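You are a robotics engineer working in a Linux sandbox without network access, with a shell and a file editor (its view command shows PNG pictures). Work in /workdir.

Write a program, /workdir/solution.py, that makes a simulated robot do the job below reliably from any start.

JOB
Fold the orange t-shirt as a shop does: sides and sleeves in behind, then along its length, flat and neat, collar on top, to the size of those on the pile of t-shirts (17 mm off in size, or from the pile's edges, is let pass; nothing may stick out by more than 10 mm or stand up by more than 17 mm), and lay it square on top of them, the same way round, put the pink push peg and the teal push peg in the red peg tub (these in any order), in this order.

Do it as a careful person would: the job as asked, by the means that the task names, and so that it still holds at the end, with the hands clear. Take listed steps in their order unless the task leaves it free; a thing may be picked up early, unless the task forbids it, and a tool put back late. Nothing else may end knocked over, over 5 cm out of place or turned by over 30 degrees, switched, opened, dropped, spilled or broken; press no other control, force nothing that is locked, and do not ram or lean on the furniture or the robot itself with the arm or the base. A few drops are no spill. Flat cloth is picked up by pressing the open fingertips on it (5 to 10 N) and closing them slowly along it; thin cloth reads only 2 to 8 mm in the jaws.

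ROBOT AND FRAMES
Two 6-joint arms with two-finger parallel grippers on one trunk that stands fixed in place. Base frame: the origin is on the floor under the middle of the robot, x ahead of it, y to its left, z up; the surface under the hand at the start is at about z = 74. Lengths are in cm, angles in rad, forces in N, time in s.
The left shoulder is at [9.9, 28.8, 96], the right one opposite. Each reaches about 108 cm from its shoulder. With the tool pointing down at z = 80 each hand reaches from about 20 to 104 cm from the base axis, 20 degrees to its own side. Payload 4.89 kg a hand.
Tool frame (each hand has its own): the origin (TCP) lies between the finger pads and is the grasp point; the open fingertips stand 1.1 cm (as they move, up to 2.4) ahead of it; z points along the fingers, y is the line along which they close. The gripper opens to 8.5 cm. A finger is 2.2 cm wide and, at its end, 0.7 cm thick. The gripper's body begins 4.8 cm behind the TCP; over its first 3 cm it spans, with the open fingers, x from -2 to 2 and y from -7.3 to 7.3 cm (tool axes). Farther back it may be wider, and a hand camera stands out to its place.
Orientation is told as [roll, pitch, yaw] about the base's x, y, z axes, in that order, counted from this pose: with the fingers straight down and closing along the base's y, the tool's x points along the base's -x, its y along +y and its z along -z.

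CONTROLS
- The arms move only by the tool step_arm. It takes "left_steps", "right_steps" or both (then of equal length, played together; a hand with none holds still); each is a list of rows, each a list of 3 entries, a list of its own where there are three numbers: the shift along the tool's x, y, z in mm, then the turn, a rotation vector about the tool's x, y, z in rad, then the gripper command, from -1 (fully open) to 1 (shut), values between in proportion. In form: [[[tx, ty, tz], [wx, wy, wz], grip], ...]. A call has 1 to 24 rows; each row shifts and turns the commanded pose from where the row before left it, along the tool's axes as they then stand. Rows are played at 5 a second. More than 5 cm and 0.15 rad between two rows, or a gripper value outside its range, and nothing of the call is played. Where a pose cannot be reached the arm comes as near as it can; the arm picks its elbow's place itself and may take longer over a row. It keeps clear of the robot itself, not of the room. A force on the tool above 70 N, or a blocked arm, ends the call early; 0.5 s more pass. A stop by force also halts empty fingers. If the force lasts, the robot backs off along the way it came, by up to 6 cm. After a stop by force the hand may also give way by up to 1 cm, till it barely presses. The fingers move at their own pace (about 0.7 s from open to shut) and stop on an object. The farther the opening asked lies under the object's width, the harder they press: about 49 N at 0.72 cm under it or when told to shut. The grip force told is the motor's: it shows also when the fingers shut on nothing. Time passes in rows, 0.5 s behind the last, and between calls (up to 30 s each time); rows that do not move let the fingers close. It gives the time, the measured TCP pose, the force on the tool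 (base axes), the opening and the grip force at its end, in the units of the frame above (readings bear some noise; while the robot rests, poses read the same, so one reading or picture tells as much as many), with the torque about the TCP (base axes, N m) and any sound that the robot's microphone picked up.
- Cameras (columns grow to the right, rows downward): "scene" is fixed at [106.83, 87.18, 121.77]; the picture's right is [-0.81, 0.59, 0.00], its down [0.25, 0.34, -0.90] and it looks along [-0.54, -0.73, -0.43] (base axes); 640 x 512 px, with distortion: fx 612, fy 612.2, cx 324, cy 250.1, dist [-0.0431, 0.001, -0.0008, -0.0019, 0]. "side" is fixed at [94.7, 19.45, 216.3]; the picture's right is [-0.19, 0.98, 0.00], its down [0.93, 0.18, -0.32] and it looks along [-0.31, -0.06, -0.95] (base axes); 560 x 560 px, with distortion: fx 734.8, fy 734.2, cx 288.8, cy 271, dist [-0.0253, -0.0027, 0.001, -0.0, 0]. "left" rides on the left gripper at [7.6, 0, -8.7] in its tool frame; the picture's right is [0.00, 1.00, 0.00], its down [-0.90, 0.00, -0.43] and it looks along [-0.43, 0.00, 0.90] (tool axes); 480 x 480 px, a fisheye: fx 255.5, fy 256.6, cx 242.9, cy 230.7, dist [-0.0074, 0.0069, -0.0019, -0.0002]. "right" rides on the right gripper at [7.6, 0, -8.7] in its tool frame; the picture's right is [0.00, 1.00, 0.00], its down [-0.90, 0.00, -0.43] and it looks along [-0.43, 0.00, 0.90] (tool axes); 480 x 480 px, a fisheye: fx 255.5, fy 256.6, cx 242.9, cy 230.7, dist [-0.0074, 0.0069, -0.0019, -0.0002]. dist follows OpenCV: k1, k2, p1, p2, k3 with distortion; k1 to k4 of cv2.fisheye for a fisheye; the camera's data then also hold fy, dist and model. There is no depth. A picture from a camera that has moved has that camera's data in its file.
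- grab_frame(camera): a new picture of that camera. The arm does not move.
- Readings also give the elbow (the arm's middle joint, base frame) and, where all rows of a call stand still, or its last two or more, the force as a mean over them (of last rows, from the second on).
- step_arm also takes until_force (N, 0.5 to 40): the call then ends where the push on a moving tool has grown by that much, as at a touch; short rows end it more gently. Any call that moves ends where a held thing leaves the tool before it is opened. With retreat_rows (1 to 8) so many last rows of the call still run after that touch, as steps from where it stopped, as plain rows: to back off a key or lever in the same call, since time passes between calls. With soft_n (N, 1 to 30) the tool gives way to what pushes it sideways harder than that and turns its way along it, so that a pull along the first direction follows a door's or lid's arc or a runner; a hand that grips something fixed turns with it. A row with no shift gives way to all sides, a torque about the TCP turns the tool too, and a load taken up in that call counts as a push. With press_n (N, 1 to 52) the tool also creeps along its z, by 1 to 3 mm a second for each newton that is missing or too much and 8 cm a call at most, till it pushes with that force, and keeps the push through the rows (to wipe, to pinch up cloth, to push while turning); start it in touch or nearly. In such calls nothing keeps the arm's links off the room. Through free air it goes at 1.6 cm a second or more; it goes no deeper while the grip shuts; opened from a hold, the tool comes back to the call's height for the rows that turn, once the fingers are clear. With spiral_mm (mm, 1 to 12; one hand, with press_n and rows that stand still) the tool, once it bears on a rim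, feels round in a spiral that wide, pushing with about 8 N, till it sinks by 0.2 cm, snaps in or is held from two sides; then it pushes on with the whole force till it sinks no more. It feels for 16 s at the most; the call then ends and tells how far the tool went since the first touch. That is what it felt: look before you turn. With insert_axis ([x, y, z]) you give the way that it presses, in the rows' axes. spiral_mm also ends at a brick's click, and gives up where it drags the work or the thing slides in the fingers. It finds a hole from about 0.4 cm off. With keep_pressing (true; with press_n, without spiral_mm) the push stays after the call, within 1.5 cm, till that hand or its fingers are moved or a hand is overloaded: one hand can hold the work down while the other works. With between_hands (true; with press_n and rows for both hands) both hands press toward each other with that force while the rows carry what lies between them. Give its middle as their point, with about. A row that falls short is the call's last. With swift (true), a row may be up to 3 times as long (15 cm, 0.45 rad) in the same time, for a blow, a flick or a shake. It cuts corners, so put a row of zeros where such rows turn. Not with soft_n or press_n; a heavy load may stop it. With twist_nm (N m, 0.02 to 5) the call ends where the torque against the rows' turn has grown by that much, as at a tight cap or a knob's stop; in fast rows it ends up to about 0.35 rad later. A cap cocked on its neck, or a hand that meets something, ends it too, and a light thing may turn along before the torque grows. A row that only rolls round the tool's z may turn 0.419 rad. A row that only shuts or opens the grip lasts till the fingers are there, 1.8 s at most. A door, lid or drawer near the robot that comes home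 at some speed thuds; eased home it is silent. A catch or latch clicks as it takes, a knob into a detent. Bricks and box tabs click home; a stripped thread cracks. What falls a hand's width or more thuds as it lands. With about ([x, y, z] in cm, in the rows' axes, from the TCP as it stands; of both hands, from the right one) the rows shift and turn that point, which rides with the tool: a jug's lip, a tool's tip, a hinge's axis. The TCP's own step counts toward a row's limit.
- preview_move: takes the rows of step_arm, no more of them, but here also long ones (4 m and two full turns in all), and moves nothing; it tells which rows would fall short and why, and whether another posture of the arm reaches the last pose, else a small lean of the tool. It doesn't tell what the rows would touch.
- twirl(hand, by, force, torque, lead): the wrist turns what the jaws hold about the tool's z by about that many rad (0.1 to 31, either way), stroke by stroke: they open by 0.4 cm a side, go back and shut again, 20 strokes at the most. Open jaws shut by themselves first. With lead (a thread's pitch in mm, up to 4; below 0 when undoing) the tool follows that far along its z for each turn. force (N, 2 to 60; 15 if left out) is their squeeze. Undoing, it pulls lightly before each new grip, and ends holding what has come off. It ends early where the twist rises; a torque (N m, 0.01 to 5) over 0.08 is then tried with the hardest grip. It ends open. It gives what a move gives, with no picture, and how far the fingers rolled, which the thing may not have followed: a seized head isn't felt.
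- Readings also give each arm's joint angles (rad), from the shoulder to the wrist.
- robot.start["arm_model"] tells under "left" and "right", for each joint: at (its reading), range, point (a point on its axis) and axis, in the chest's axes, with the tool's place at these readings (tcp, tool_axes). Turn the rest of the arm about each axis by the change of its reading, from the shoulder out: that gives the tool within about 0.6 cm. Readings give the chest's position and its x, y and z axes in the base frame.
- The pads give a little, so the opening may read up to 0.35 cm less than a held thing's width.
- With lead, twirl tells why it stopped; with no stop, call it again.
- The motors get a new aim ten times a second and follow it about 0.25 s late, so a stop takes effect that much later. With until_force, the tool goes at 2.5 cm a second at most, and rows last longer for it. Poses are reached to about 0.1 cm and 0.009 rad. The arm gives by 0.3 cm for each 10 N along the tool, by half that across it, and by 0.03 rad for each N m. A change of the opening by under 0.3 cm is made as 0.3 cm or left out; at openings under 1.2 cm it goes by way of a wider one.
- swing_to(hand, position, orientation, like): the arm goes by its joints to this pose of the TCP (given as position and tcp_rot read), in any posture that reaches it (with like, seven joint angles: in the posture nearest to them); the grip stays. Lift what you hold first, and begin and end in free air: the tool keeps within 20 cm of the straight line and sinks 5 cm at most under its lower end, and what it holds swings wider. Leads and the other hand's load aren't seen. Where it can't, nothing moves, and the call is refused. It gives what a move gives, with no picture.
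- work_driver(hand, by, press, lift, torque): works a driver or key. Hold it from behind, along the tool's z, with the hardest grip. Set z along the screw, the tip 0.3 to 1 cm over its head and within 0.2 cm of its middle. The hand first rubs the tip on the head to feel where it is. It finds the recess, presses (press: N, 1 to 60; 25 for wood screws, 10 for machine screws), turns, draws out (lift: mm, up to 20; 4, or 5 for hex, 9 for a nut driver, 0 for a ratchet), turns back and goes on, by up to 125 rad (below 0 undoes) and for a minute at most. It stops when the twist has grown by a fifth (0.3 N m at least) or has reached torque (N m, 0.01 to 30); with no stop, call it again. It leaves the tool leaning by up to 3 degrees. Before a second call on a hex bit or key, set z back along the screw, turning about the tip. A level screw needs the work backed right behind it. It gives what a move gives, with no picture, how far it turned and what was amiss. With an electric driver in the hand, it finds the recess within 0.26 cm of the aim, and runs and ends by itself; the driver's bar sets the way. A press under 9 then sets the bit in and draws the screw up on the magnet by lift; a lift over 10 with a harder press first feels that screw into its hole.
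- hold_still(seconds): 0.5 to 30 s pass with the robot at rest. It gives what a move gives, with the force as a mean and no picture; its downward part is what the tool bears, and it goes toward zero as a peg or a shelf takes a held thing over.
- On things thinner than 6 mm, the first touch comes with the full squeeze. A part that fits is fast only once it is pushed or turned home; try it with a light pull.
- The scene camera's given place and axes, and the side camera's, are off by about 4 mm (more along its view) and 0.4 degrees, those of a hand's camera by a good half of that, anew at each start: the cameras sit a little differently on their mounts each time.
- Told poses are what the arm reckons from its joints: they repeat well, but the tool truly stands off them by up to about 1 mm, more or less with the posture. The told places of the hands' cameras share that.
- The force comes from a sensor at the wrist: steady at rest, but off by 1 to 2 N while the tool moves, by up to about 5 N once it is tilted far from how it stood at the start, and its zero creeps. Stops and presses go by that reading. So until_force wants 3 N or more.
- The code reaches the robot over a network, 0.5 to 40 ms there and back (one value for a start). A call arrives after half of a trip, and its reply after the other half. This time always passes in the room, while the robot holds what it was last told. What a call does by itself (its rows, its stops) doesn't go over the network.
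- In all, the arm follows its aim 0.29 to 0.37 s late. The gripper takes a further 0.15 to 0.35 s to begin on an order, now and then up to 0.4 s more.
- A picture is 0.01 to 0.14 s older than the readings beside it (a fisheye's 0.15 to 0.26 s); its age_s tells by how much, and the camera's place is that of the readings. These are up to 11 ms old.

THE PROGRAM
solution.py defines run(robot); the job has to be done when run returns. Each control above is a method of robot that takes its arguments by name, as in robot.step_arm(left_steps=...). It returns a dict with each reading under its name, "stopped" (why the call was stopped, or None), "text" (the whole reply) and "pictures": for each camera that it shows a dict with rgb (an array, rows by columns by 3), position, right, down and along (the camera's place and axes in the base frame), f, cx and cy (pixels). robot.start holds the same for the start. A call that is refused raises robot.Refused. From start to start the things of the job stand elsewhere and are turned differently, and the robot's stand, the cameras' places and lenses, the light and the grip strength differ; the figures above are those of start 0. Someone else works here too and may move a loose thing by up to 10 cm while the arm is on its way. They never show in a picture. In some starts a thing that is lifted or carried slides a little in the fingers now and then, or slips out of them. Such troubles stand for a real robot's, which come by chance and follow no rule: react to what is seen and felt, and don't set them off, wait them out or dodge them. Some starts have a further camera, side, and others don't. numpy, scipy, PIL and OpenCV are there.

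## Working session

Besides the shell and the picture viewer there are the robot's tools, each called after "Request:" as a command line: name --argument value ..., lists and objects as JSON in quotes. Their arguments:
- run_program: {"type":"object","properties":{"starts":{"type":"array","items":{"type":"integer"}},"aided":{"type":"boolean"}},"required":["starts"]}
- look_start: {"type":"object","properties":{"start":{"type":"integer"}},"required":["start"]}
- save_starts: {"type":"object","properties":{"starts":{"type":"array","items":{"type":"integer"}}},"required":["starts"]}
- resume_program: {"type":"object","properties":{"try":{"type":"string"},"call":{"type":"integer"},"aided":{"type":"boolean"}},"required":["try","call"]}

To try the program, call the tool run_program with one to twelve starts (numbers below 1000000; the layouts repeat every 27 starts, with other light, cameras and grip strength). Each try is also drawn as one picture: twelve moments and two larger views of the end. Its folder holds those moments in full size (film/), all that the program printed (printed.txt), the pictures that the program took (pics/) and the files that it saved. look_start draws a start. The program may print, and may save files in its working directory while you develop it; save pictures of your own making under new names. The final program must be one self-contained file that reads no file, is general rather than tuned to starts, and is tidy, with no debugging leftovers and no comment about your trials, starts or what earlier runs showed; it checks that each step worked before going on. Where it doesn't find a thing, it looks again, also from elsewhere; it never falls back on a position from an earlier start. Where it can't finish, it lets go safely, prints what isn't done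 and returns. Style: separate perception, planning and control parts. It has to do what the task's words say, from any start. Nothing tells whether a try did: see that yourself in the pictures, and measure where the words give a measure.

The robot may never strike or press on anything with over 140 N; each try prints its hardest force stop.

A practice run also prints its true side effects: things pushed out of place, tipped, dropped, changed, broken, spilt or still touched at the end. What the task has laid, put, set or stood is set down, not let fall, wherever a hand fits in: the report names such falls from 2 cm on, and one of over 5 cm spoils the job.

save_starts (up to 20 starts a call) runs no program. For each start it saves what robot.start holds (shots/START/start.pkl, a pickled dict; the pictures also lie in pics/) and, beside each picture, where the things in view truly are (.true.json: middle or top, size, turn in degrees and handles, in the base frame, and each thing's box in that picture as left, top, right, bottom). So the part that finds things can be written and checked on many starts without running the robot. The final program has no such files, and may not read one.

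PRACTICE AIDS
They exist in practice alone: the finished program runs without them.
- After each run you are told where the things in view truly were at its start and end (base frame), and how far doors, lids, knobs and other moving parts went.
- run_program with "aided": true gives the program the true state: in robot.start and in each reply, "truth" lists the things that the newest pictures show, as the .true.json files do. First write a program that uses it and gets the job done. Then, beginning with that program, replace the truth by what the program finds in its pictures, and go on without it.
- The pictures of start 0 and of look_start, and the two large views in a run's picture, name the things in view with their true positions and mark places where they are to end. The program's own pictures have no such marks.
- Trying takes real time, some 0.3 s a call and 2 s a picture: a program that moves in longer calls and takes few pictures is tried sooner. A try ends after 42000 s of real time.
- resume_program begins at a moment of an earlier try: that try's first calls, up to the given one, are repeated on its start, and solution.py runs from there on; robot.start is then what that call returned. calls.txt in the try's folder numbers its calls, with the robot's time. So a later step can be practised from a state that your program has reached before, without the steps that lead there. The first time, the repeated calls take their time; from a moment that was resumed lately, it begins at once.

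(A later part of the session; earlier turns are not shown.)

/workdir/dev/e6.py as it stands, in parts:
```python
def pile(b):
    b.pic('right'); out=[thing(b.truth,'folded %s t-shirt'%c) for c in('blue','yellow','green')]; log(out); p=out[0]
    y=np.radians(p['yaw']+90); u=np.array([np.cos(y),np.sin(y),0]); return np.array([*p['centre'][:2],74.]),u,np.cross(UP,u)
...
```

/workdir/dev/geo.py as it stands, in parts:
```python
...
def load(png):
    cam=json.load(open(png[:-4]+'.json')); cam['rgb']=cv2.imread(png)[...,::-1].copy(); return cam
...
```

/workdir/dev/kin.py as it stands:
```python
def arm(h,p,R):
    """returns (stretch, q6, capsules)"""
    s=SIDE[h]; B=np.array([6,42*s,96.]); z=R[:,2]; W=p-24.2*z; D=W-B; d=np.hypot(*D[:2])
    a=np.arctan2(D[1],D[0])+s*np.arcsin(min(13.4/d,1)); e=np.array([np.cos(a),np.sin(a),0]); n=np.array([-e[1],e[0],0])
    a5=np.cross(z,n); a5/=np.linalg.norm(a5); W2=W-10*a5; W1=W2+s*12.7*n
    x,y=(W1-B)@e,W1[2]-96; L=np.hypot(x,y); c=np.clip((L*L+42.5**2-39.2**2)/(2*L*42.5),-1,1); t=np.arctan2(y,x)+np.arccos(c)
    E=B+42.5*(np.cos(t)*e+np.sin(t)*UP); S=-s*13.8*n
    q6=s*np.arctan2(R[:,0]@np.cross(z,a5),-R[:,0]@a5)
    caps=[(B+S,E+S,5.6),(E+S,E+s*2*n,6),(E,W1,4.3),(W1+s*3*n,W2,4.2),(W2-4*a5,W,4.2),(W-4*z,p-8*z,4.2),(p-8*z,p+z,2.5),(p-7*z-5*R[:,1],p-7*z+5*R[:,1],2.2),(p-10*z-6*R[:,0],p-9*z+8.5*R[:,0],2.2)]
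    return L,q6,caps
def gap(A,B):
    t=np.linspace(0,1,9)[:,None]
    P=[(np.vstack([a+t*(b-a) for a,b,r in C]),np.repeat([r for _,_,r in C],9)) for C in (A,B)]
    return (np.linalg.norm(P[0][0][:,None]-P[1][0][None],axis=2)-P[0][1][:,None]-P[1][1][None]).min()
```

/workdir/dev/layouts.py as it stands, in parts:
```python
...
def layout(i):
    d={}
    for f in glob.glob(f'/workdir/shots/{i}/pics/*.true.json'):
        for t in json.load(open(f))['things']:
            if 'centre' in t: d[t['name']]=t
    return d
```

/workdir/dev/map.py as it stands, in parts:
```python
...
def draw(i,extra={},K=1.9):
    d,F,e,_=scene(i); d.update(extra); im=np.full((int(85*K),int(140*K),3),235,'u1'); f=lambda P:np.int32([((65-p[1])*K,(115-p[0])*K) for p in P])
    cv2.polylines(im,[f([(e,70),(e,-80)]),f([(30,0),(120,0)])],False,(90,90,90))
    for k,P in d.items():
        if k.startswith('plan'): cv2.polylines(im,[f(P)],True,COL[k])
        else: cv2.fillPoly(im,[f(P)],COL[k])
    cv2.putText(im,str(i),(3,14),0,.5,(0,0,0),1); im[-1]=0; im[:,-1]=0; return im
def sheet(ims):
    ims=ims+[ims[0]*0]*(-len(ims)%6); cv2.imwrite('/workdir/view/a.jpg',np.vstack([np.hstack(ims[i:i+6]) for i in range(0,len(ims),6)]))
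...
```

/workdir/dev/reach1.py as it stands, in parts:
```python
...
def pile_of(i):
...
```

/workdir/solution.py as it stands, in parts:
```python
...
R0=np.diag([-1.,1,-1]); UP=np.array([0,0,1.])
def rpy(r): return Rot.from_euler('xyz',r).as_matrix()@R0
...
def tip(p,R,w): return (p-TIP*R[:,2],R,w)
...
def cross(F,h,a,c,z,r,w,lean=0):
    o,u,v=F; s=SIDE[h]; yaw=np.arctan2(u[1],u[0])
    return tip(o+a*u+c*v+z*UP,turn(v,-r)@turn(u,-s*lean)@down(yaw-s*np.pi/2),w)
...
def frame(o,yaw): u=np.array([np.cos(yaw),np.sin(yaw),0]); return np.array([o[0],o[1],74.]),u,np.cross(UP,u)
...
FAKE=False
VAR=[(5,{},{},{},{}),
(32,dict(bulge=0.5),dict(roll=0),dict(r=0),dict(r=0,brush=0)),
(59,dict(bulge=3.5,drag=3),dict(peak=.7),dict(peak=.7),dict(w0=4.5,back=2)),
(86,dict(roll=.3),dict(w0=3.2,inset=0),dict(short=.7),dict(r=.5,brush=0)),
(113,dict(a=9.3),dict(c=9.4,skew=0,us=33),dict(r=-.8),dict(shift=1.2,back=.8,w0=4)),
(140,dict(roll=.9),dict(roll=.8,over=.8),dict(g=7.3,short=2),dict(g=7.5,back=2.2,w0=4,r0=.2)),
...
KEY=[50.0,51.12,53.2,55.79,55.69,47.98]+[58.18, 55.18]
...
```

View /workdir/view/a.jpg

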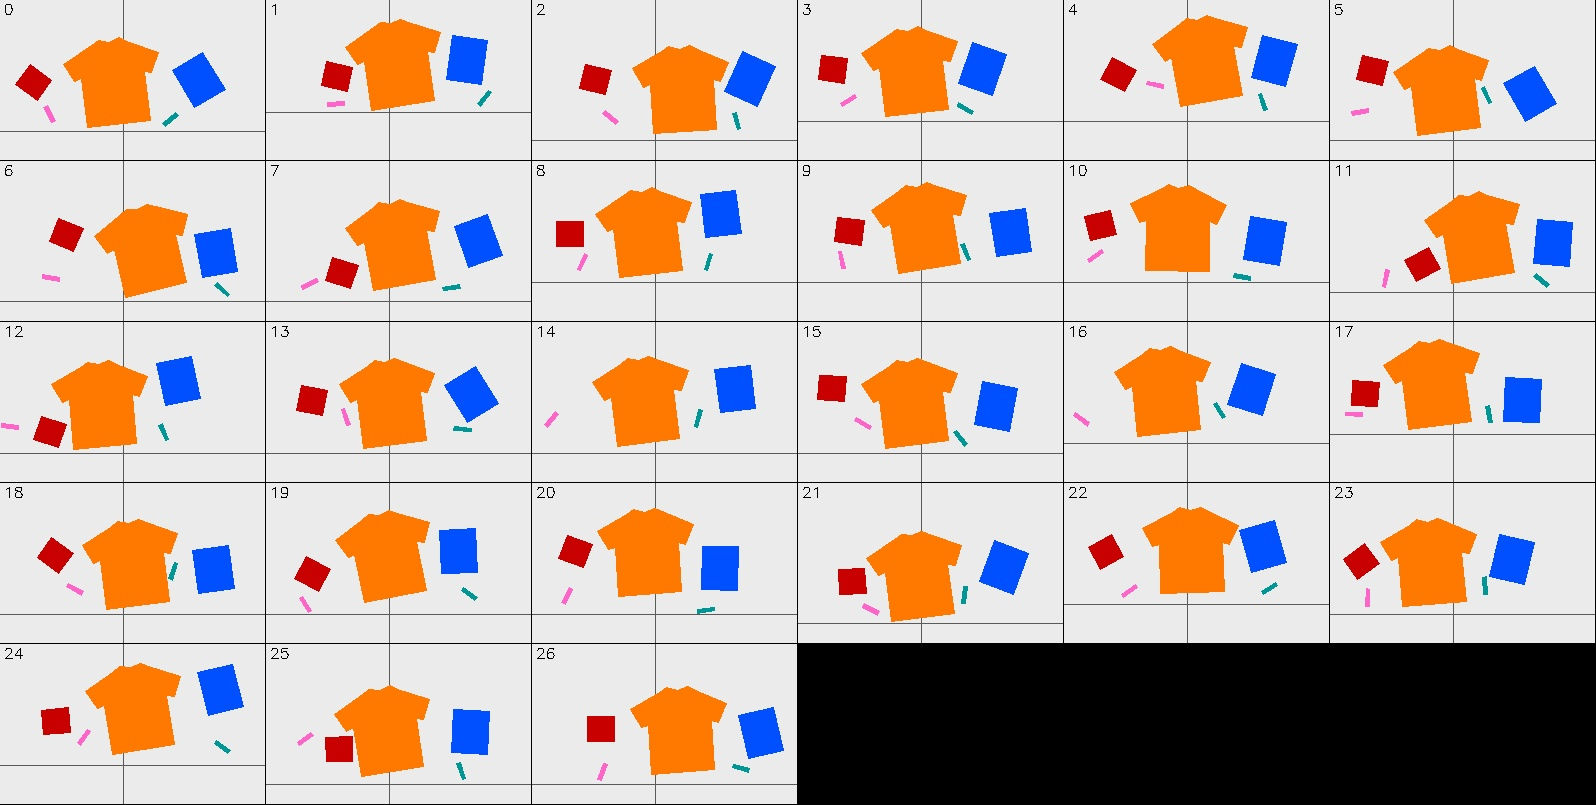

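```bash
cd /workdir; mkdir -p src; cat > src/a_base.py <<'E'
from collections import namedtuple

import cv2
import numpy as np
from scipy.spatial.transform import Rotation

HANDS = ("left", "right")
SIDE = {"left": 1, "right": -1}
OTHER = {"left": "right", "right": "left"}
UP = np.array([0.0, 0.0, 1.0])
TABLE = 74.0
TIP = 2.4            # shut fingertips ahead of the TCP
WIDE = 8.5           # full opening


class Trouble(Exception):
    """A step cannot be done, or did not work."""


# ---------------------------------------------------------------- geometry

def heading(yaw):
    return np.array([np.cos(yaw), np.sin(yaw), 0.0])


def bearing(vector):
    return float(np.arctan2(vector[1], vector[0]))


def wrap(angle, period=2 * np.pi):
    return (angle + period / 2) % period - period / 2


class Frame:
    """A level frame: u runs along its yaw, v to the left of that."""

    def __init__(self, origin, yaw, z=TABLE):
        self.o = np.array([origin[0], origin[1], z], float)
        self.yaw = float(yaw)
        self.u = heading(yaw)
        self.v = heading(yaw + np.pi / 2)

    def at(self, u, v=0.0, z=0.0):
        return self.o + u * self.u + v * self.v + z * UP

    def moved(self, u, v=0.0, turn=0.0):
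        return Frame(self.at(u, v), self.yaw + turn, self.o[2])

    def world(self, points):
        points = np.asarray(points, float)
        return self.o[:2] + points[..., :1] * self.u[:2] + points[..., 1:2] * self.v[:2]

    def local(self, points):
        return (np.asarray(points, float)[..., :2] - self.o[:2]) @ np.array([self.u[:2], self.v[:2]]).T


def rectangle(length, width):
    return np.array([(1, 1), (-1, 1), (-1, -1), (1, -1)]) * (length / 2, width / 2)


def clearance(outline, points):
    """Least distance of the points from a polygon; below zero inside it."""
    polygon = np.asarray(outline, np.float32)
    return min(-cv2.pointPolygonTest(polygon, (float(x), float(y)), True) for x, y in points)


def along_outline(outline, spacing=2.0):
    pieces = [np.linspace(a, b, int(np.linalg.norm(b - a) / spacing) + 1, endpoint=False)
              for a, b in zip(outline, np.roll(outline, -1, 0))]
    return np.vstack(pieces)


# ---------------------------------------------------------------- arm model

class Pose(namedtuple("Pose", "tip yaw tilt width")):
    """A hand: place of the fingertips, yaw (the camera is behind it, the jaws close across it),
    tilt (a level vector: where the fingers point, times their angle) and opening."""

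    def axes(self):
        lean = Rotation.from_rotvec(np.cross(self.tilt, UP)).as_matrix()
        ahead = heading(self.yaw)
        return lean @ np.column_stack([-ahead, np.cross(UP, ahead), -UP])

    def blend(self, other, share):
        return Pose(*(a + share * (b - a) for a, b in zip(self, other)))

    def shifted(self, vector):
        return self._replace(tip=self.tip + vector)


UPRIGHT = np.zeros(3)
STRETCH = 80.0       # shoulder to wrist, with the elbow still bent
TWIST = 2.95         # travel of the last joint to either side


def shoulder(hand):
    return np.array([6.0, 42.0 * SIDE[hand], 96.0])


def outward(hand, point):
    return heading(bearing(point - shoulder(hand)))


def distance(hand, point):
    return float(np.linalg.norm((point - shoulder(hand))[:2]))


Posture = namedtuple("Posture", "stretch twist plane links")


def posture(hand, pose):
    """Solves the arm for a pose; links are capsules (end, end, radius)."""
    side, base = SIDE[hand], shoulder(hand)
    x, y, z = pose.axes().T
    tcp = pose.tip - TIP * z
    wrist = tcp - 24.2 * z
    plane = bearing(wrist - base) + side * np.arcsin(min(13.4 / distance(hand, wrist), 1))
    ahead, normal = heading(plane), side * heading(plane + np.pi / 2)
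    hinge = side * np.cross(z, normal)
    hinge /= np.linalg.norm(hinge)
    knuckle = wrist - 10 * hinge
    forearm = knuckle + 12.7 * normal
    out, rise = (forearm - base) @ ahead, forearm[2] - base[2]
    stretch = np.hypot(out, rise)
    lift = np.arctan2(rise, out) + np.arccos(min((stretch ** 2 + 42.5 ** 2 - 39.2 ** 2) / (85 * stretch), 1))
    elbow = base + 42.5 * (np.cos(lift) * ahead + np.sin(lift) * UP)
    links = [(base - 13.8 * normal, elbow - 13.8 * normal, 5.6), (elbow - 13.8 * normal, elbow + 2 * normal, 6.0),
             (elbow, forearm, 4.3), (forearm + 3 * normal, knuckle, 4.2), (knuckle - 4 * hinge, wrist, 4.2),
             (wrist - 4 * z, tcp - 8 * z, 4.2), (tcp - 8 * z, tcp + z, 2.5),
             (tcp - 7 * z - 5 * y, tcp - 7 * z + 5 * y, 2.2), (tcp - 10 * z - 6 * x, tcp - 9 * z + 8.5 * x, 2.2)]
    return Posture(stretch, np.arctan2(x @ np.cross(z, hinge), -x @ hinge), plane, links)


def arm_gap(left, right):
    share = np.linspace(0, 1, 9)[:, None]
    points = [np.vstack([a + share * (b - a) for a, b, _ in arm.links]) for arm in (left, right)]
    radii = [np.repeat([radius for _, _, radius in arm.links], 9) for arm in (left, right)]
    apart = np.linalg.norm(points[0][:, None] - points[1][None], axis=2)
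    return float((apart - radii[0][:, None] - radii[1][None]).min())


def reachable(hand, pose, level=False):
    """The pose, leant from the shoulder as far as the arm needs. With level, both fingertips stay equally high."""
    radial = outward(hand, pose.tip)
    skew = wrap(bearing(radial) - pose.yaw, np.pi)
    for extra in np.arange(0, 1.3, 0.025):
        yaw = pose.yaw + (np.clip(skew, -extra, extra) if level else 0)
        plane = posture(hand, pose).plane
        yaw = float(np.clip(yaw, plane - TWIST + 0.05, plane + TWIST - 0.05))
        tilt = pose.tilt + extra * radial
        if level:
            ahead = heading(yaw)
            tilt = ahead * (pose.tilt @ heading(pose.yaw) + extra * np.sign(ahead @ radial))
        lean = tilt @ heading(yaw)
        trial = Pose(pose.tip + 1.1 * abs(np.sin(lean)) * UP, yaw, tilt, pose.width)
        if posture(hand, trial).stretch <= STRETCH:
            if np.linalg.norm(tilt) > 0.9 or (lean > 0.7 and pose.tip[2] < TABLE + 5):
                break
            return trial
    raise Trouble(f"the {hand} hand cannot reach {np.round(pose.tip).tolist()}")
E
cat > src/c_plan.py <<'E'

# ---------------------------------------------------------------- planning

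FOLD = 9.6           # side folds, from the shirt's middle line
HALF_SHIRT = np.array([(0, 16.65), (26, 16.6), (24.8, 20.4), (34.7, 25.3), (42.6, 9.5), (45, 5.5), (43.3, 0)])
SHIRT = np.vstack([HALF_SHIRT, HALF_SHIRT[-2::-1] * (1, -1)])
SHOULDER_GRIP, HEM_GRIP = 40.6, 2.0

Flip = namedtuple("Flip", "collar_hand side target")


def half_folded(side):
    """Outline of the shirt with only this side still open."""
    return np.vstack([HALF_SHIRT, [(45, -5.5), (42.6, -FOLD), (0, -FOLD)]]) * (1, side)


def effort(hand, point):
    return max(0.0, distance(hand, point) - 90) ** 2


def plan_flip(shirt, edge, obstacles):
    """Where to lay the shirt on its face, collar toward the robot, and which hand takes which end."""
    best = (np.inf, None)
    for collar_hand in HANDS:
        hem_hand = OTHER[collar_hand]
        for side in (1, -1):
            outline = half_folded(side)
            start = effort(collar_hand, shirt.at(SHOULDER_GRIP, side * FOLD))
            for turn in np.radians(np.arange(-20, 21, 4)):
                for y in shirt.o[1] + np.arange(-20, 21):
                    target = Frame((0, y), np.pi + turn).moved(-30)
                    near = target.world(outline)[:, 0].min()
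                    target = Frame(target.o + (edge + 0.5 - near, 0, 0), target.yaw)
                    cost = (start + 30 * turn ** 2 + 1.5 * effort(hem_hand, target.at(HEM_GRIP, -side * (FOLD + 4)))
                            + effort("left", target.at(2.3, -7)) + effort("right", target.at(2.3, 7))
                            + 0.01 * target.at(35)[1] ** 2 + 400 * max(0, SIDE[collar_hand] * turn - 0.1) ** 2)
                    if cost < best[0]:
                        room = clearance(target.world(outline), obstacles)
                        cost += 8 * max(0, 5 - room) ** 2 + 1000 * (room < 1)
                        best = min(best, (cost, Flip(collar_hand, side, target)), key=lambda entry: entry[0])
    return best[1]


def fitted(poses, level=False):
    return {hand: reachable(hand, pose, level) for hand, pose in poses.items()}


def raised(poses, height):
    return {hand: reachable(hand, pose.shifted(height * UP)) for hand, pose in poses.items()}


def letting_go(poses, width, away, rise=8.0):
    """Opens the jaws where they are, slides them off the cloth and lifts them."""
    steps = [(0.0, 0.05), (0.03, 0.1), (0.06, 0.15), (0.8, 2.5), (1.0, rise)]
    return [{hand: reachable(hand, pose._replace(width=width).shifted(share * away + (z - 1.1 * abs(np.sin(pose.tilt @ heading(pose.yaw)))) * UP))
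             for hand, pose in poses.items()} for share, z in steps]


Fold = namedtuple("Fold", "grip slide lift lay release")


def flip_moves(shirt, flip, a=FOLD, jaws=3.2, roll=0.5, bulge=2.0, drag=1.5, uf=SHOULDER_GRIP):
    """Lifts the shirt by one fold line, turns it round and lays it on its face with that side on top."""
    collar_hand, side, target = flip
    spin = SIDE[collar_hand]
    middle, half = (uf + HEM_GRIP) / 2, (uf - HEM_GRIP) / 2
    first, last = shirt.yaw, wrap(target.yaw - np.pi) + spin * np.pi

    def both(centre, yaw, z, trail=0.0, width=0.0, level=False):
        line = Frame(centre, yaw)
        tilt = side * trail * line.v
        return fitted({collar_hand: Pose(line.at(half, 0, z), yaw - spin * np.pi, tilt, width),
                       OTHER[collar_hand]: Pose(line.at(-half, 0, z), yaw, tilt, width)}, level)

    sleeve = HALF_SHIRT[3, 1]
    length = sleeve + a - jaws / 2
    top = length + 2.5
    taken, hung = shirt.at(middle, side * a), shirt.at(middle - 3, side * (a - 12))
    landing = target.at(middle, side * (sleeve + drag + 1))
    lift = [both(shirt.at(middle, side * (a - 2)), first, 7), both(shirt.at(middle - 1, side * (a - 8)), first, 20),
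            both(hung, first, top)]
    for t in np.linspace(0, 1, 9)[1:]:
        centre = hung + (landing - hung) * t ** 2 - (4 * np.sin(np.pi * t), 0, 0)
        lift.append(both(centre, first + (last - first) * t, top))
    lay = []
    for t in (0, 0.2, 0.4, 0.6, 0.8, 0.92, 1):
        lead = bulge * np.sin(np.pi * t) ** 0.7
        across = sleeve - length * t - lead + drag * (1 - t) - 0.3
        lay.append(both(target.at(middle, side * across), last, length * (1 - t) + lead / 2 + 1.3 * t, roll * t ** 2))
    return Fold(both(taken, first, 0.6, 0, jaws, True), UPRIGHT, lift, lay, letting_go(lay[-1], 2.2, -2 * side * target.v))


def flap_moves(shirt, side, far_hand, c=9.75, jaws=2.6, inset=0.3, roll=0.5, us=32.0, skew=0.46, peak=0.9, over=0.4):
    """Takes the open side by its hem corner and its cuff and turns it over onto the back."""
    margin = inset + 0.7 + jaws / 2
    hem = 16.65 - margin - jaws / 2 - c
    cuff = 20.4 + (us - 24.8) * 0.495 - margin * np.cos(skew) - jaws / 2 - c
    yaw = wrap(shirt.yaw - np.pi)

    def both(out, up, z, trail, width=0.0):
        across = c - over * (1 - out) / 2 + width / 2
        tilt = side * trail * roll * shirt.v
        return fitted({far_hand: Pose(shirt.at(2.2, side * (across + out * hem), up * hem + z), yaw, tilt, width),
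                       OTHER[far_hand]: Pose(shirt.at(us + margin * np.sin(skew), side * (across + out * cuff), up * cuff + z),
                                             yaw + side * skew * out, tilt, width)}, width > 0)

    lift = [both(0.85, 0.45 * peak, 0.3, 0.1), both(0.45, 0.85 * peak, 0.5, 0.3), both(0, peak, 0.8, 0.6)]
    lay = [both(-0.45, 0.75 * peak, 1.0, 1), both(-0.8, 0.35 * peak, 1.1, 1), both(-1, 0, 1.3, 1)]
    return Fold(both(1, 0, 0.6, 0, jaws), UPRIGHT, lift, lay, letting_go(lay[-1], 2.4, -3 * side * shirt.v))


def abreast(frame, u, z, pitch=0.0, width=0.0, spread=7.0, lean=0.28):
    """Both hands side by side across a frame that points away from the robot, cameras outward."""
    return fitted({hand: Pose(frame.at(u, side * spread, z), frame.yaw - side * np.pi / 2,
                              pitch * frame.u - side * lean * frame.v, width)
                   for hand, side in SIDE.items()}, width > 0 and pitch == 0)


def halving_moves(strip, neck, jaws=2.8, inset=0.2, short=1.3, peak=0.85, pitch=0.5, spread=7.0):
    """Takes the hem and lays it on the collar end."""
    away = Frame(strip.o, wrap(strip.yaw - np.pi))
    margin = inset + 0.7 + jaws / 2
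    crease = (neck - short) / 2
    radius = crease - margin - jaws / 2
    arc = [abreast(away, radius * np.cos(t) - crease - 0.3 * t / np.pi,
                   radius * np.sin(t) * (1 - (1 - peak) * abs(np.sin(t)) ** 0.5) + 1.6 * t / np.pi,
                   pitch * min(1, t / 2.4), spread=spread) for t in np.radians([18, 42, 66, 90, 114, 138, 160, 180])]
    return Fold(abreast(away, -margin, 1.1, 0, jaws, spread), UPRIGHT, arc[:4], arc[4:], letting_go(arc[-1], 2.4, -2.5 * away.u))


def transfer_moves(packet, neck, pile, jaws=3.4, back=1.4, r0=0.0, pitch=0.0, drag=2.5, brush=3.0, spread=7.0, slide=0.0):
    """Takes the packet by its collar end and lays it, fold first and front up, on the pile.
    The packet's frame is at its fold and points away from the robot; the pile's is at its near edge."""
    length = neck - back - jaws / 2 + 0.3

    def both(frame, u, z, tilt=0.0, width=0.0):
        return abreast(frame, u, z, tilt, width, spread)

    lift = [both(packet, -0.9 * length, 0.4 * length), both(packet, -0.55 * length, 0.8 * length),
            both(packet, -0.15 * length, length + 1), both(packet, 0, length + 9), both(pile, -drag - 1, length + 3)]
    lay = [both(pile, -drag, length + 0.3)]
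    for t in np.radians([74, 58, 42, 26, 12, 0]):
        radius, done = length * (1 - 0.07 * np.sin(2 * t)), 1 - t / (np.pi / 2)
        lay.append(both(pile, 0.3 + radius * np.cos(t) - drag * (1 - done), 0.3 + radius * np.sin(t) + 1.7 * done, pitch * done))
    opened = {hand: pose._replace(width=3.0) for hand, pose in lay[-1].items()}
    release = [{hand: reachable(hand, pose.shifted(u * pile.u + (z - 1.1 * abs(np.sin(pose.tilt @ heading(pose.yaw)))) * UP)) for hand, pose in opened.items()}
               for u, z in ((0, 0), (0.05, 0.05), (0.1, 0.1), (brush, 0.6), (brush - 1, 7))]
    return Fold(both(packet, back - neck, 1.8, r0, jaws), slide * packet.u, lift, lay, release)
E
cat > src/d_arms.py <<'E'

# ---------------------------------------------------------------- control

def grip_command(width):
    return float(np.clip(1 - 2 * width / WIDE, -1, 1))


class Arms:
    """Moves the hands along paths of poses."""

    def __init__(self, robot):
        self.robot = robot
        self.reading = robot.start
        self.aim = {hand: Pose(None, 0.0, None, WIDE) for hand in HANDS}

    def pose(self, hand):
        axes = Rotation.from_euler("xyz", self.reading[hand + "_tcp_rot"]).as_matrix() @ np.diag([-1.0, 1, -1])
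        fingers = axes[:, 2]
        tilt = heading(bearing(fingers)) * np.arccos(np.clip(-fingers[2], -1, 1))
        yaw = bearing(Rotation.from_rotvec(np.cross(UP, tilt)).apply(-axes[:, 0]))
        aim = self.aim[hand]
        return Pose(self.reading[hand + "_position"] + TIP * fingers, aim.yaw + wrap(yaw - aim.yaw), tilt, aim.width)

    def opening(self, hand):
        return self.reading[hand + "_grip_width"]

    def path(self, keys, step):
        now = {hand: self.pose(hand) for hand in HANDS}
        path = [now]
        for key in keys:
            goal = {**now, **key}
            rows = max(max(np.linalg.norm((goal[h].tip - now[h].tip)) / step,
                           np.linalg.norm(goal[h].tip - now[h].tip) / 4.6 + 0.5 * np.linalg.norm(goal[h].tilt - now[h].tilt),
                           np.hypot(goal[h].yaw - now[h].yaw, np.linalg.norm(goal[h].tilt - now[h].tilt)) / 0.135) for h in key)
            rows = max(1, int(np.ceil(rows)))
            path += [{h: now[h].blend(goal[h], (i + 1) / rows) for h in HANDS} for i in range(rows)]
            now = goal
        return path

    @staticmethod
    def fault(path):
        for poses in path[1:]:
            arms = [posture(hand, poses[hand]) for hand in HANDS]
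            if any(arm.stretch > STRETCH + 1.3 or abs(arm.twist) > TWIST + 0.08 for arm in arms):
                return "a hand would get out of reach %s" % [(round(a.stretch,1),round(a.twist,2)) for a in arms]
            if arm_gap(*arms) < 2.0:
                return "the arms would meet %.1f" % arm_gap(*arms)
        return None

    def call(self, **arguments):
        self.reading = self.robot.step_arm(**arguments)
        say(self)
        return self.reading["stopped"]

    def move(self, keys, step=4.6, **options):
        """Plays poses (hand -> Pose) one after another; returns why it was stopped, if it was."""
        path = self.path(keys, step)
        fault = self.fault(path)
        if fault:
            raise Trouble(fault)
        hands = [hand for hand in HANDS if any(hand in key for key in keys)]
        rows = {hand: [] for hand in hands}
        for before, after in zip(path, path[1:]):
            for hand in hands:
                old, new = before[hand].axes(), after[hand].axes()
                shift = after[hand].tip - before[hand].tip - TIP * (new - old)[:, 2]
                rows[hand].append([(10 * old.T @ shift).tolist(), Rotation.from_matrix(old.T @ new).as_rotvec().tolist(),
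                                   grip_command(after[hand].width)])
        for first in range(0, len(path) - 1, 24):
            stopped = self.call(**{hand + "_steps": rows[hand][first:first + 24] for hand in hands}, **options)
            self.aim = path[min(first + 24, len(path) - 1)]
            if stopped:
                return stopped
        return None

    def travel(self, goal):
        """Takes empty hands to poses in free air: together if they can, else one after the other."""
        single = [{hand: pose} for hand, pose in goal.items()]
        aside = {hand: reachable(hand, Pose(np.array([55.0, 25.0 * SIDE[hand], TABLE + 26]), 0.0, UPRIGHT, WIDE)) for hand in HANDS}
        ways = [[goal], single, single[::-1]]
        for hand in HANDS:
            ways += [[{hand: aside[hand]}, goal], [{hand: aside[hand]}, *single], [{hand: aside[hand]}, *single[::-1]]]
        for keys in ways:
            if not self.fault(self.path(keys, 4.6)):
                return self.move(keys)
        raise Trouble("no free way for the arms: "+self.fault(self.path([goal], 4.6)))

    def pinch(self, hands, slide=UPRIGHT, force=7):
        """Presses the open fingertips on cloth and closes them slowly along it."""
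        start = self.aim[hands[0]].width
        self.call(**{hand + "_steps": [[[0, 0, 0], [0, 0, 0], grip_command(start)]] * 5 for hand in hands}, press_n=force)
        widths = [*np.linspace(start, 1.4, 6), 0, 0, 0]
        rows = {}
        for hand in hands:
            shift = 10 * self.pose(hand).axes().T @ slide / start
            rows[hand + "_steps"] = [[(shift * (before - width) + (0.02, 0, 0)).tolist(), [0, 0, 0], grip_command(width)]
                                     for before, width in zip(widths, widths[1:])]
            self.aim = {**self.aim, hand: self.aim[hand]._replace(width=0.0)}
        self.call(**rows, press_n=force)
E
cat > src/x_dev.py <<'E'
import json,time
T0=time.time(); FAKE=False
def log(*a):
    with open('log.txt','a') as f: print(*a,file=f)
def say(s,tag=''):
    l=s.reading
    log(tag,'t=%.1f'%l['clock'],l['stopped'] or '',*['| %s %s %s F%s w%.2f g%.0f'%(h[0],l[h+'_position'],l[h+'_tcp_rot'],l[h+'_force'],l[h+'_grip_width'],l[h+'_finger_force']) for h in('left','right')])
def thing(truth,name):
    if isinstance(truth,dict): truth=truth['things']
    for t in truth or []:
        if t['name']==name and 'centre' in t: return t
SEEN={}
def show(b,tag,F,*cams):
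    for c in cams:
        if c not in b.robot.start['pictures']: continue
        r=b.robot.grab_frame(camera=c); p=r['pictures'][c]; tr=r.get('truth') or []
        for t in (tr['things'] if isinstance(tr,dict) else tr):
            if 'centre' in t: SEEN[t['name']]=t
        if not FAKE: cv2.imwrite(f'x_{tag}_{c}.png',p['rgb'][...,::-1]); json.dump({**{k:(x.tolist() if hasattr(x,'tolist') else x) for k,x in p.items() if k!='rgb'},'truth':tr,'frame':[*F.o,F.yaw]},open(f'x_{tag}_{c}.json','w'))
    t=SEEN.get('orange t-shirt'); L=lambda q:[*np.round(F.local(q),1).tolist(),round(q[2]-F.o[2],1)]
    if t: log('#',tag,'T%d'%(time.time()-T0),'own',[L(q) for q in t['own_corners']],'cor',[L(q) for q in t['corners']],'neck',L(t['neck']),'mid',L(t['centre']),'top %.1f'%(t['top_z']-F.o[2]),t['lies_open'],{k:x for k,x in t.items() if k not in('name','centre','corners','top_z','own_corners','lies_open','neck','box')})
    return t
E
cat > src/x_e9.py <<'E'
EDGE={0:45.8,1:55.8,2:40.8,3:50.8,4:50.8,5:40.8,6:40.8,7:40.8,8:50.8,9:50.8,10:50.8,11:45.8,12:45.8,13:45.8,14:45.8,15:45.8,16:50.8,17:55.8,18:45.8,19:45.8,20:45.8,21:40.8,22:50.8,23:45.8,24:50.8,25:40.8,26:40.8}
ALL=('left','right','scene','side')
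def do(b,m,tag,F,force=7,s1=3.6,s2=2.4):
    log('--',tag,{h:(np.round(p.tilt,2).tolist(),round(p.yaw,2)) for h,p in m.grip.items()},{h:(np.round(p.tilt,2).tolist(),round(p.yaw,2)) for h,p in m.lay[-1].items()})
    b.travel(raised(m.grip,11)); show(b,tag+'0',F,'left','right'); b.move([m.grip]); b.pinch(HANDS,m.slide,force); show(b,tag+'1',F,'left','right')
    b.move(m.lift,s1); show(b,tag+'2',F,*ALL)
    b.move(m.lay,s2); show(b,tag+'3',F,*ALL); b.move(m.release,3)
def view(h,p,z=26,yaw=0.,tilt=UPRIGHT): return reachable(h,Pose(np.array([p[0],p[1],TABLE+z]),yaw,tilt,WIDE))
def run(robot):
    b=Arms(robot); i,k1,k2,k3,k4=VAR[KEY.index(tuple(robot.start['left_position'][:2]))]; log(i,k1,k2,k3,k4)
    for t in robot.start['truth']:
        if 'centre' in t: SEEN[t['name']]=t
    c=np.array(SEEN['orange t-shirt']['own_corners']); F=Frame((c[0]+c[1])/2,bearing(c[0]-c[1])-np.pi/2)
    b.travel({'left':view('left',(68,32),32),'right':view('right',(70,-38),32)}); show(b,'S0',F,'left','right','scene')
    b.travel({'left':view('left',F.at(36,10),28),'right':view('right',F.at(10,-10),28)}); show(b,'S1',F,'left','right')
    obs=np.vstack([along_outline(Frame(t['centre'],np.radians(t['yaw'])).world(rectangle(*t['size'][:2]))) for n,t in SEEN.items() if 'size' in t])
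    fl=plan_flip(F,EDGE[i%27],obs); G=fl.target; far=OTHER[fl.collar_hand]; s=fl.side; robot.plan=fl
    log('plan',fl.collar_hand,s,G.o,np.degrees(G.yaw))
    do(b,flip_moves(F,fl,**k1),'A',G)
    def look(tag,G): b.travel({far:view(far,G.at(12,-SIDE[far]*8)),OTHER[far]:view(OTHER[far],G.at(36,SIDE[far]*10))}); return show(b,tag,G,*ALL)
    t=look('A4',G)
    if not FAKE:
        c=np.array(t['own_corners']); hem,sl=(c[1],c[2]) if s>0 else (c[0],c[3]); y=bearing(sl-hem)-s*np.arctan2(8.65,34.7); H=Frame(hem,y).moved(0,-s*16.65)
        if np.linalg.norm(H.o-G.o)<5 and abs(wrap(H.yaw-G.yaw))<.2: G=H
    try: m=flap_moves(G,s,far,**k2); assert not b.fault([0,m.grip,*m.lift,*m.lay,*m.release])
    except (Trouble,AssertionError): log('swap'); m=flap_moves(G,s,OTHER[far],**k2)
    do(b,m,'B',G,s1=2.4,s2=2); t=look('B4',G); n=43.3
    if not FAKE:
        k=np.array(sorted(t['corners'],key=lambda q:np.array(q)@G.u)); o=(k[0]+k[1])/2; d=np.array(t['neck'])-o
        if np.linalg.norm(o-G.o)<5: G=Frame(o,bearing(d)); n=np.linalg.norm(d[:2])
    do(b,halving_moves(G,n,**k3),'C',G,s1=3.2)
    b.travel(abreast(Frame(G.o,wrap(G.yaw-np.pi)),-33,22,0,WIDE,12,.1)); t=show(b,'C4',G,*ALL)
    P=Frame(G.at(21.3),wrap(G.yaw-np.pi)); n=22
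    if not FAKE:
        k=np.array(sorted(t['corners'],key=lambda q:np.array(q)@G.u)); f=(k[0]+k[1])/2; d=f-np.array(t['neck'])
        if np.linalg.norm((f-P.o)[:2])<5: P=Frame(f,bearing(d)); n=np.linalg.norm(d[:2])
    t=SEEN['folded blue t-shirt']; PF=Frame(t['centre'],np.radians(t['yaw']+90),80.2).moved(-11.45); force=k4.pop('force',7)
    try: m=transfer_moves(P,n,PF,**k4); assert not b.fault([0,m.grip,*m.lift,*m.lay,*m.release])
    except (Trouble,AssertionError):
        PF=Frame((min(P.o[0]+2,72),P.o[1]),0); log('virtual pile'); m=transfer_moves(P,n,PF,**k4)
    robot.pile=PF; do(b,m,'T',PF,force,3.2,2.2)
    b.travel({'left':view('left',(55,22))}); b.travel({'right':view('right',PF.at(13),25+PF.o[2]-74,PF.yaw)}); show(b,'T4',PF,'right','scene','side')
    b.travel({'right':reachable('right',Pose(PF.at(11,-15,10),PF.yaw+np.pi/2,.45*PF.v,WIDE))}); show(b,'T5',PF,'right')
E
cat > dev/fake2.py <<'E'
"""kinematics-only stand-in for solution.py"""
import sys,pickle,os,numpy as np,importlib.util,traceback
sys.path.insert(0,'/workdir/dev'); from lib0 import *; from layouts import layout; from reach1 import pile_of; import map as M
exec(open('/workdir/dev/kin.py').read())
class Fake:
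    class Refused(Exception): pass
    def __init__(s,i):
        s.start=pickle.load(open(f'/workdir/shots/{i}/start.pkl','rb')); L=layout(i%27); L.update(layout(i)); c,y,_=pile_of(i%27)
        if i%27==14: c=[79.7,-42]
        L['folded blue t-shirt']={'name':'folded blue t-shirt','centre':[*c,79.2],'yaw':y-90,'size':[18.9,22.9,2.1]}; s.start['truth']=list(L.values()); s.cur=dict(s.start); s.worst=[]; s.t=0
    def step_arm(s,**kw):
        s.cur=dict(s.cur); P={h:[np.array(s.cur[h+'_position']),rpy(s.cur[h+'_tcp_rot'])] for h in SIDE}; n=len(kw.get('left_steps') or kw['right_steps']); assert n<=24
        wo=q=0; g=99
        for i in range(n):
            for h in SIDE:
                if h+'_steps' in kw:
                    t,w,_=kw[h+'_steps'][i]; assert np.linalg.norm(t)<=50 and np.linalg.norm(w)<=.15,(t,w)
                    P[h]=[P[h][0]+P[h][1]@t/10,P[h][1]@Rot.from_rotvec(w).as_matrix()]
            A=[arm(h,*P[h]) for h in SIDE]; wo=max(wo,A[0][0],A[1][0]); q=max(q,abs(A[0][1]),abs(A[1][1])); g=min(g,gap(A[0][2],A[1][2]))
        for h in SIDE: s.cur[h+'_position']=P[h][0].round(2).tolist(); s.cur[h+'_tcp_rot']=Rot.from_matrix(P[h][1]@R0).as_euler('xyz').round(3).tolist()
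        s.t+=.5+.2*n; s.cur['clock']=s.t
        if wo>80.8 or q>3.02 or g<3: s.worst.append((round(s.t),'L%.1f q%.2f g%.1f'%(wo,q,g)))
        return s.cur
    def grab_frame(s,camera): return s.start
os.makedirs('/tmp/fk',exist_ok=True); os.chdir('/tmp/fk'); open('log.txt','w')
sp=importlib.util.spec_from_file_location('sol','/workdir/solution.py'); m=importlib.util.module_from_spec(sp); sp.loader.exec_module(m)
m.FAKE=True; ims=[]; ids=list(map(int,sys.argv[1:])) or range(27)
for i in ids:
    f=Fake(i); m.SEEN.clear(); e=''
    if not sys.argv[1:]: m.VAR=[(i,{},{},{},{})]; m.KEY=[tuple(f.start['left_position'][:2])]
    try: m.run(f)
    except m.Trouble as x: e=str(x)+' @'+[l for l in open('log.txt') if l[0]=='#'][-1][:5]
    p=f.plan; ex={'plan':p.target.world(m.half_folded(p.side))}
    if hasattr(f,'pile'): ex['plan2']=f.pile.moved(11.45).world(m.rectangle(22.9,18.9))
    ims.append(M.draw(i,ex)); print(i,p.collar_hand,p.side,'t',round(f.t),f.worst,e)
M.sheet(ims)
E
cat src/a_base.py src/c_plan.py src/d_arms.py src/x_dev.py src/x_e9.py > solution.py; time python3 dev/fake2.py
```

```text
0 left -1 t 4 [] the right hand cannot reach [89.0, 27.0, 110.0] @# S1 
1 right 1 t 3 [] the left hand cannot reach [100.0, -9.0, 110.0] @# S1 
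2 right 1 t 4 [] the left hand cannot reach [84.0, -28.0, 110.0] @# S1 
3 left -1 t 4 [] the right hand cannot reach [94.0, 25.0, 110.0] @# S1 
4 right 1 t 4 [] the left hand cannot reach [96.0, -16.0, 110.0] @# S1 
5 right -1 t 17 [(13, 'L79.5 q2.90 g2.7'), (15, 'L79.5 q2.90 g2.7'), (17, 'L79.5 q2.90 g2.6')] the arms would meet 1.2 @# A1 
6 right 1 t 3 [] the left hand cannot reach [84.0, -28.0, 110.0] @# S1 
7 left 1 t 91 [] 
8 left -1 t 4 [] the right hand cannot reach [94.0, 25.0, 110.0] @# S1 
9 right 1 t 4 [] the left hand cannot reach [94.0, -22.0, 110.0] @# S1 
10 left -1 t 4 [] the right hand cannot reach [96.0, 15.0, 110.0] @# S1 
11 right 1 t 4 [] the left hand cannot reach [94.0, -31.0, 110.0] @# S1 
12 left -1 t 4 [] the right hand cannot reach [89.0, 27.0, 110.0] @# S1 
13 left -1 t 24 [] the arms would meet 1.4 @# A2 
14 left -1 t 4 [] the right hand cannot reach [89.0, 27.0, 110.0] @# S1 
15 left -1 t 4 [] the right hand cannot reach [88.0, 28.0, 110.0] @# S1 
16 left -1 t 4 [] the right hand cannot reach [96.0, 19.0, 110.0] @# S1 
17 left -1 t 4 [] the right hand cannot reach [101.0, 15.0, 110.0] @# S1 
18 right 1 t 4 [] the left hand cannot reach [88.0, -26.0, 110.0] @# S1 
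19 left 1 t 14 [] the arms would meet 1.2 @# A1 
20 right -1 t 16 [] the arms would meet 0.8 @# A1 
21 left -1 t 90 [] 
22 right 1 t 4 [] the left hand cannot reach [94.0, -25.0, 110.0] @# S1 
23 left -1 t 5 [] the right hand cannot reach [89.0, 28.0, 110.0] @# S1 
24 left 1 t 4 [] the left hand cannot reach [67.0, -48.0, 110.0] @# S1 
25 left 1 t 13 [] the arms would meet 1.3 @# A1 
26 right 1 t 16 [] the arms would meet 1.9 @# A1 
real	0m11.636s
user	0m10.890s
sys	0m0.566s
```

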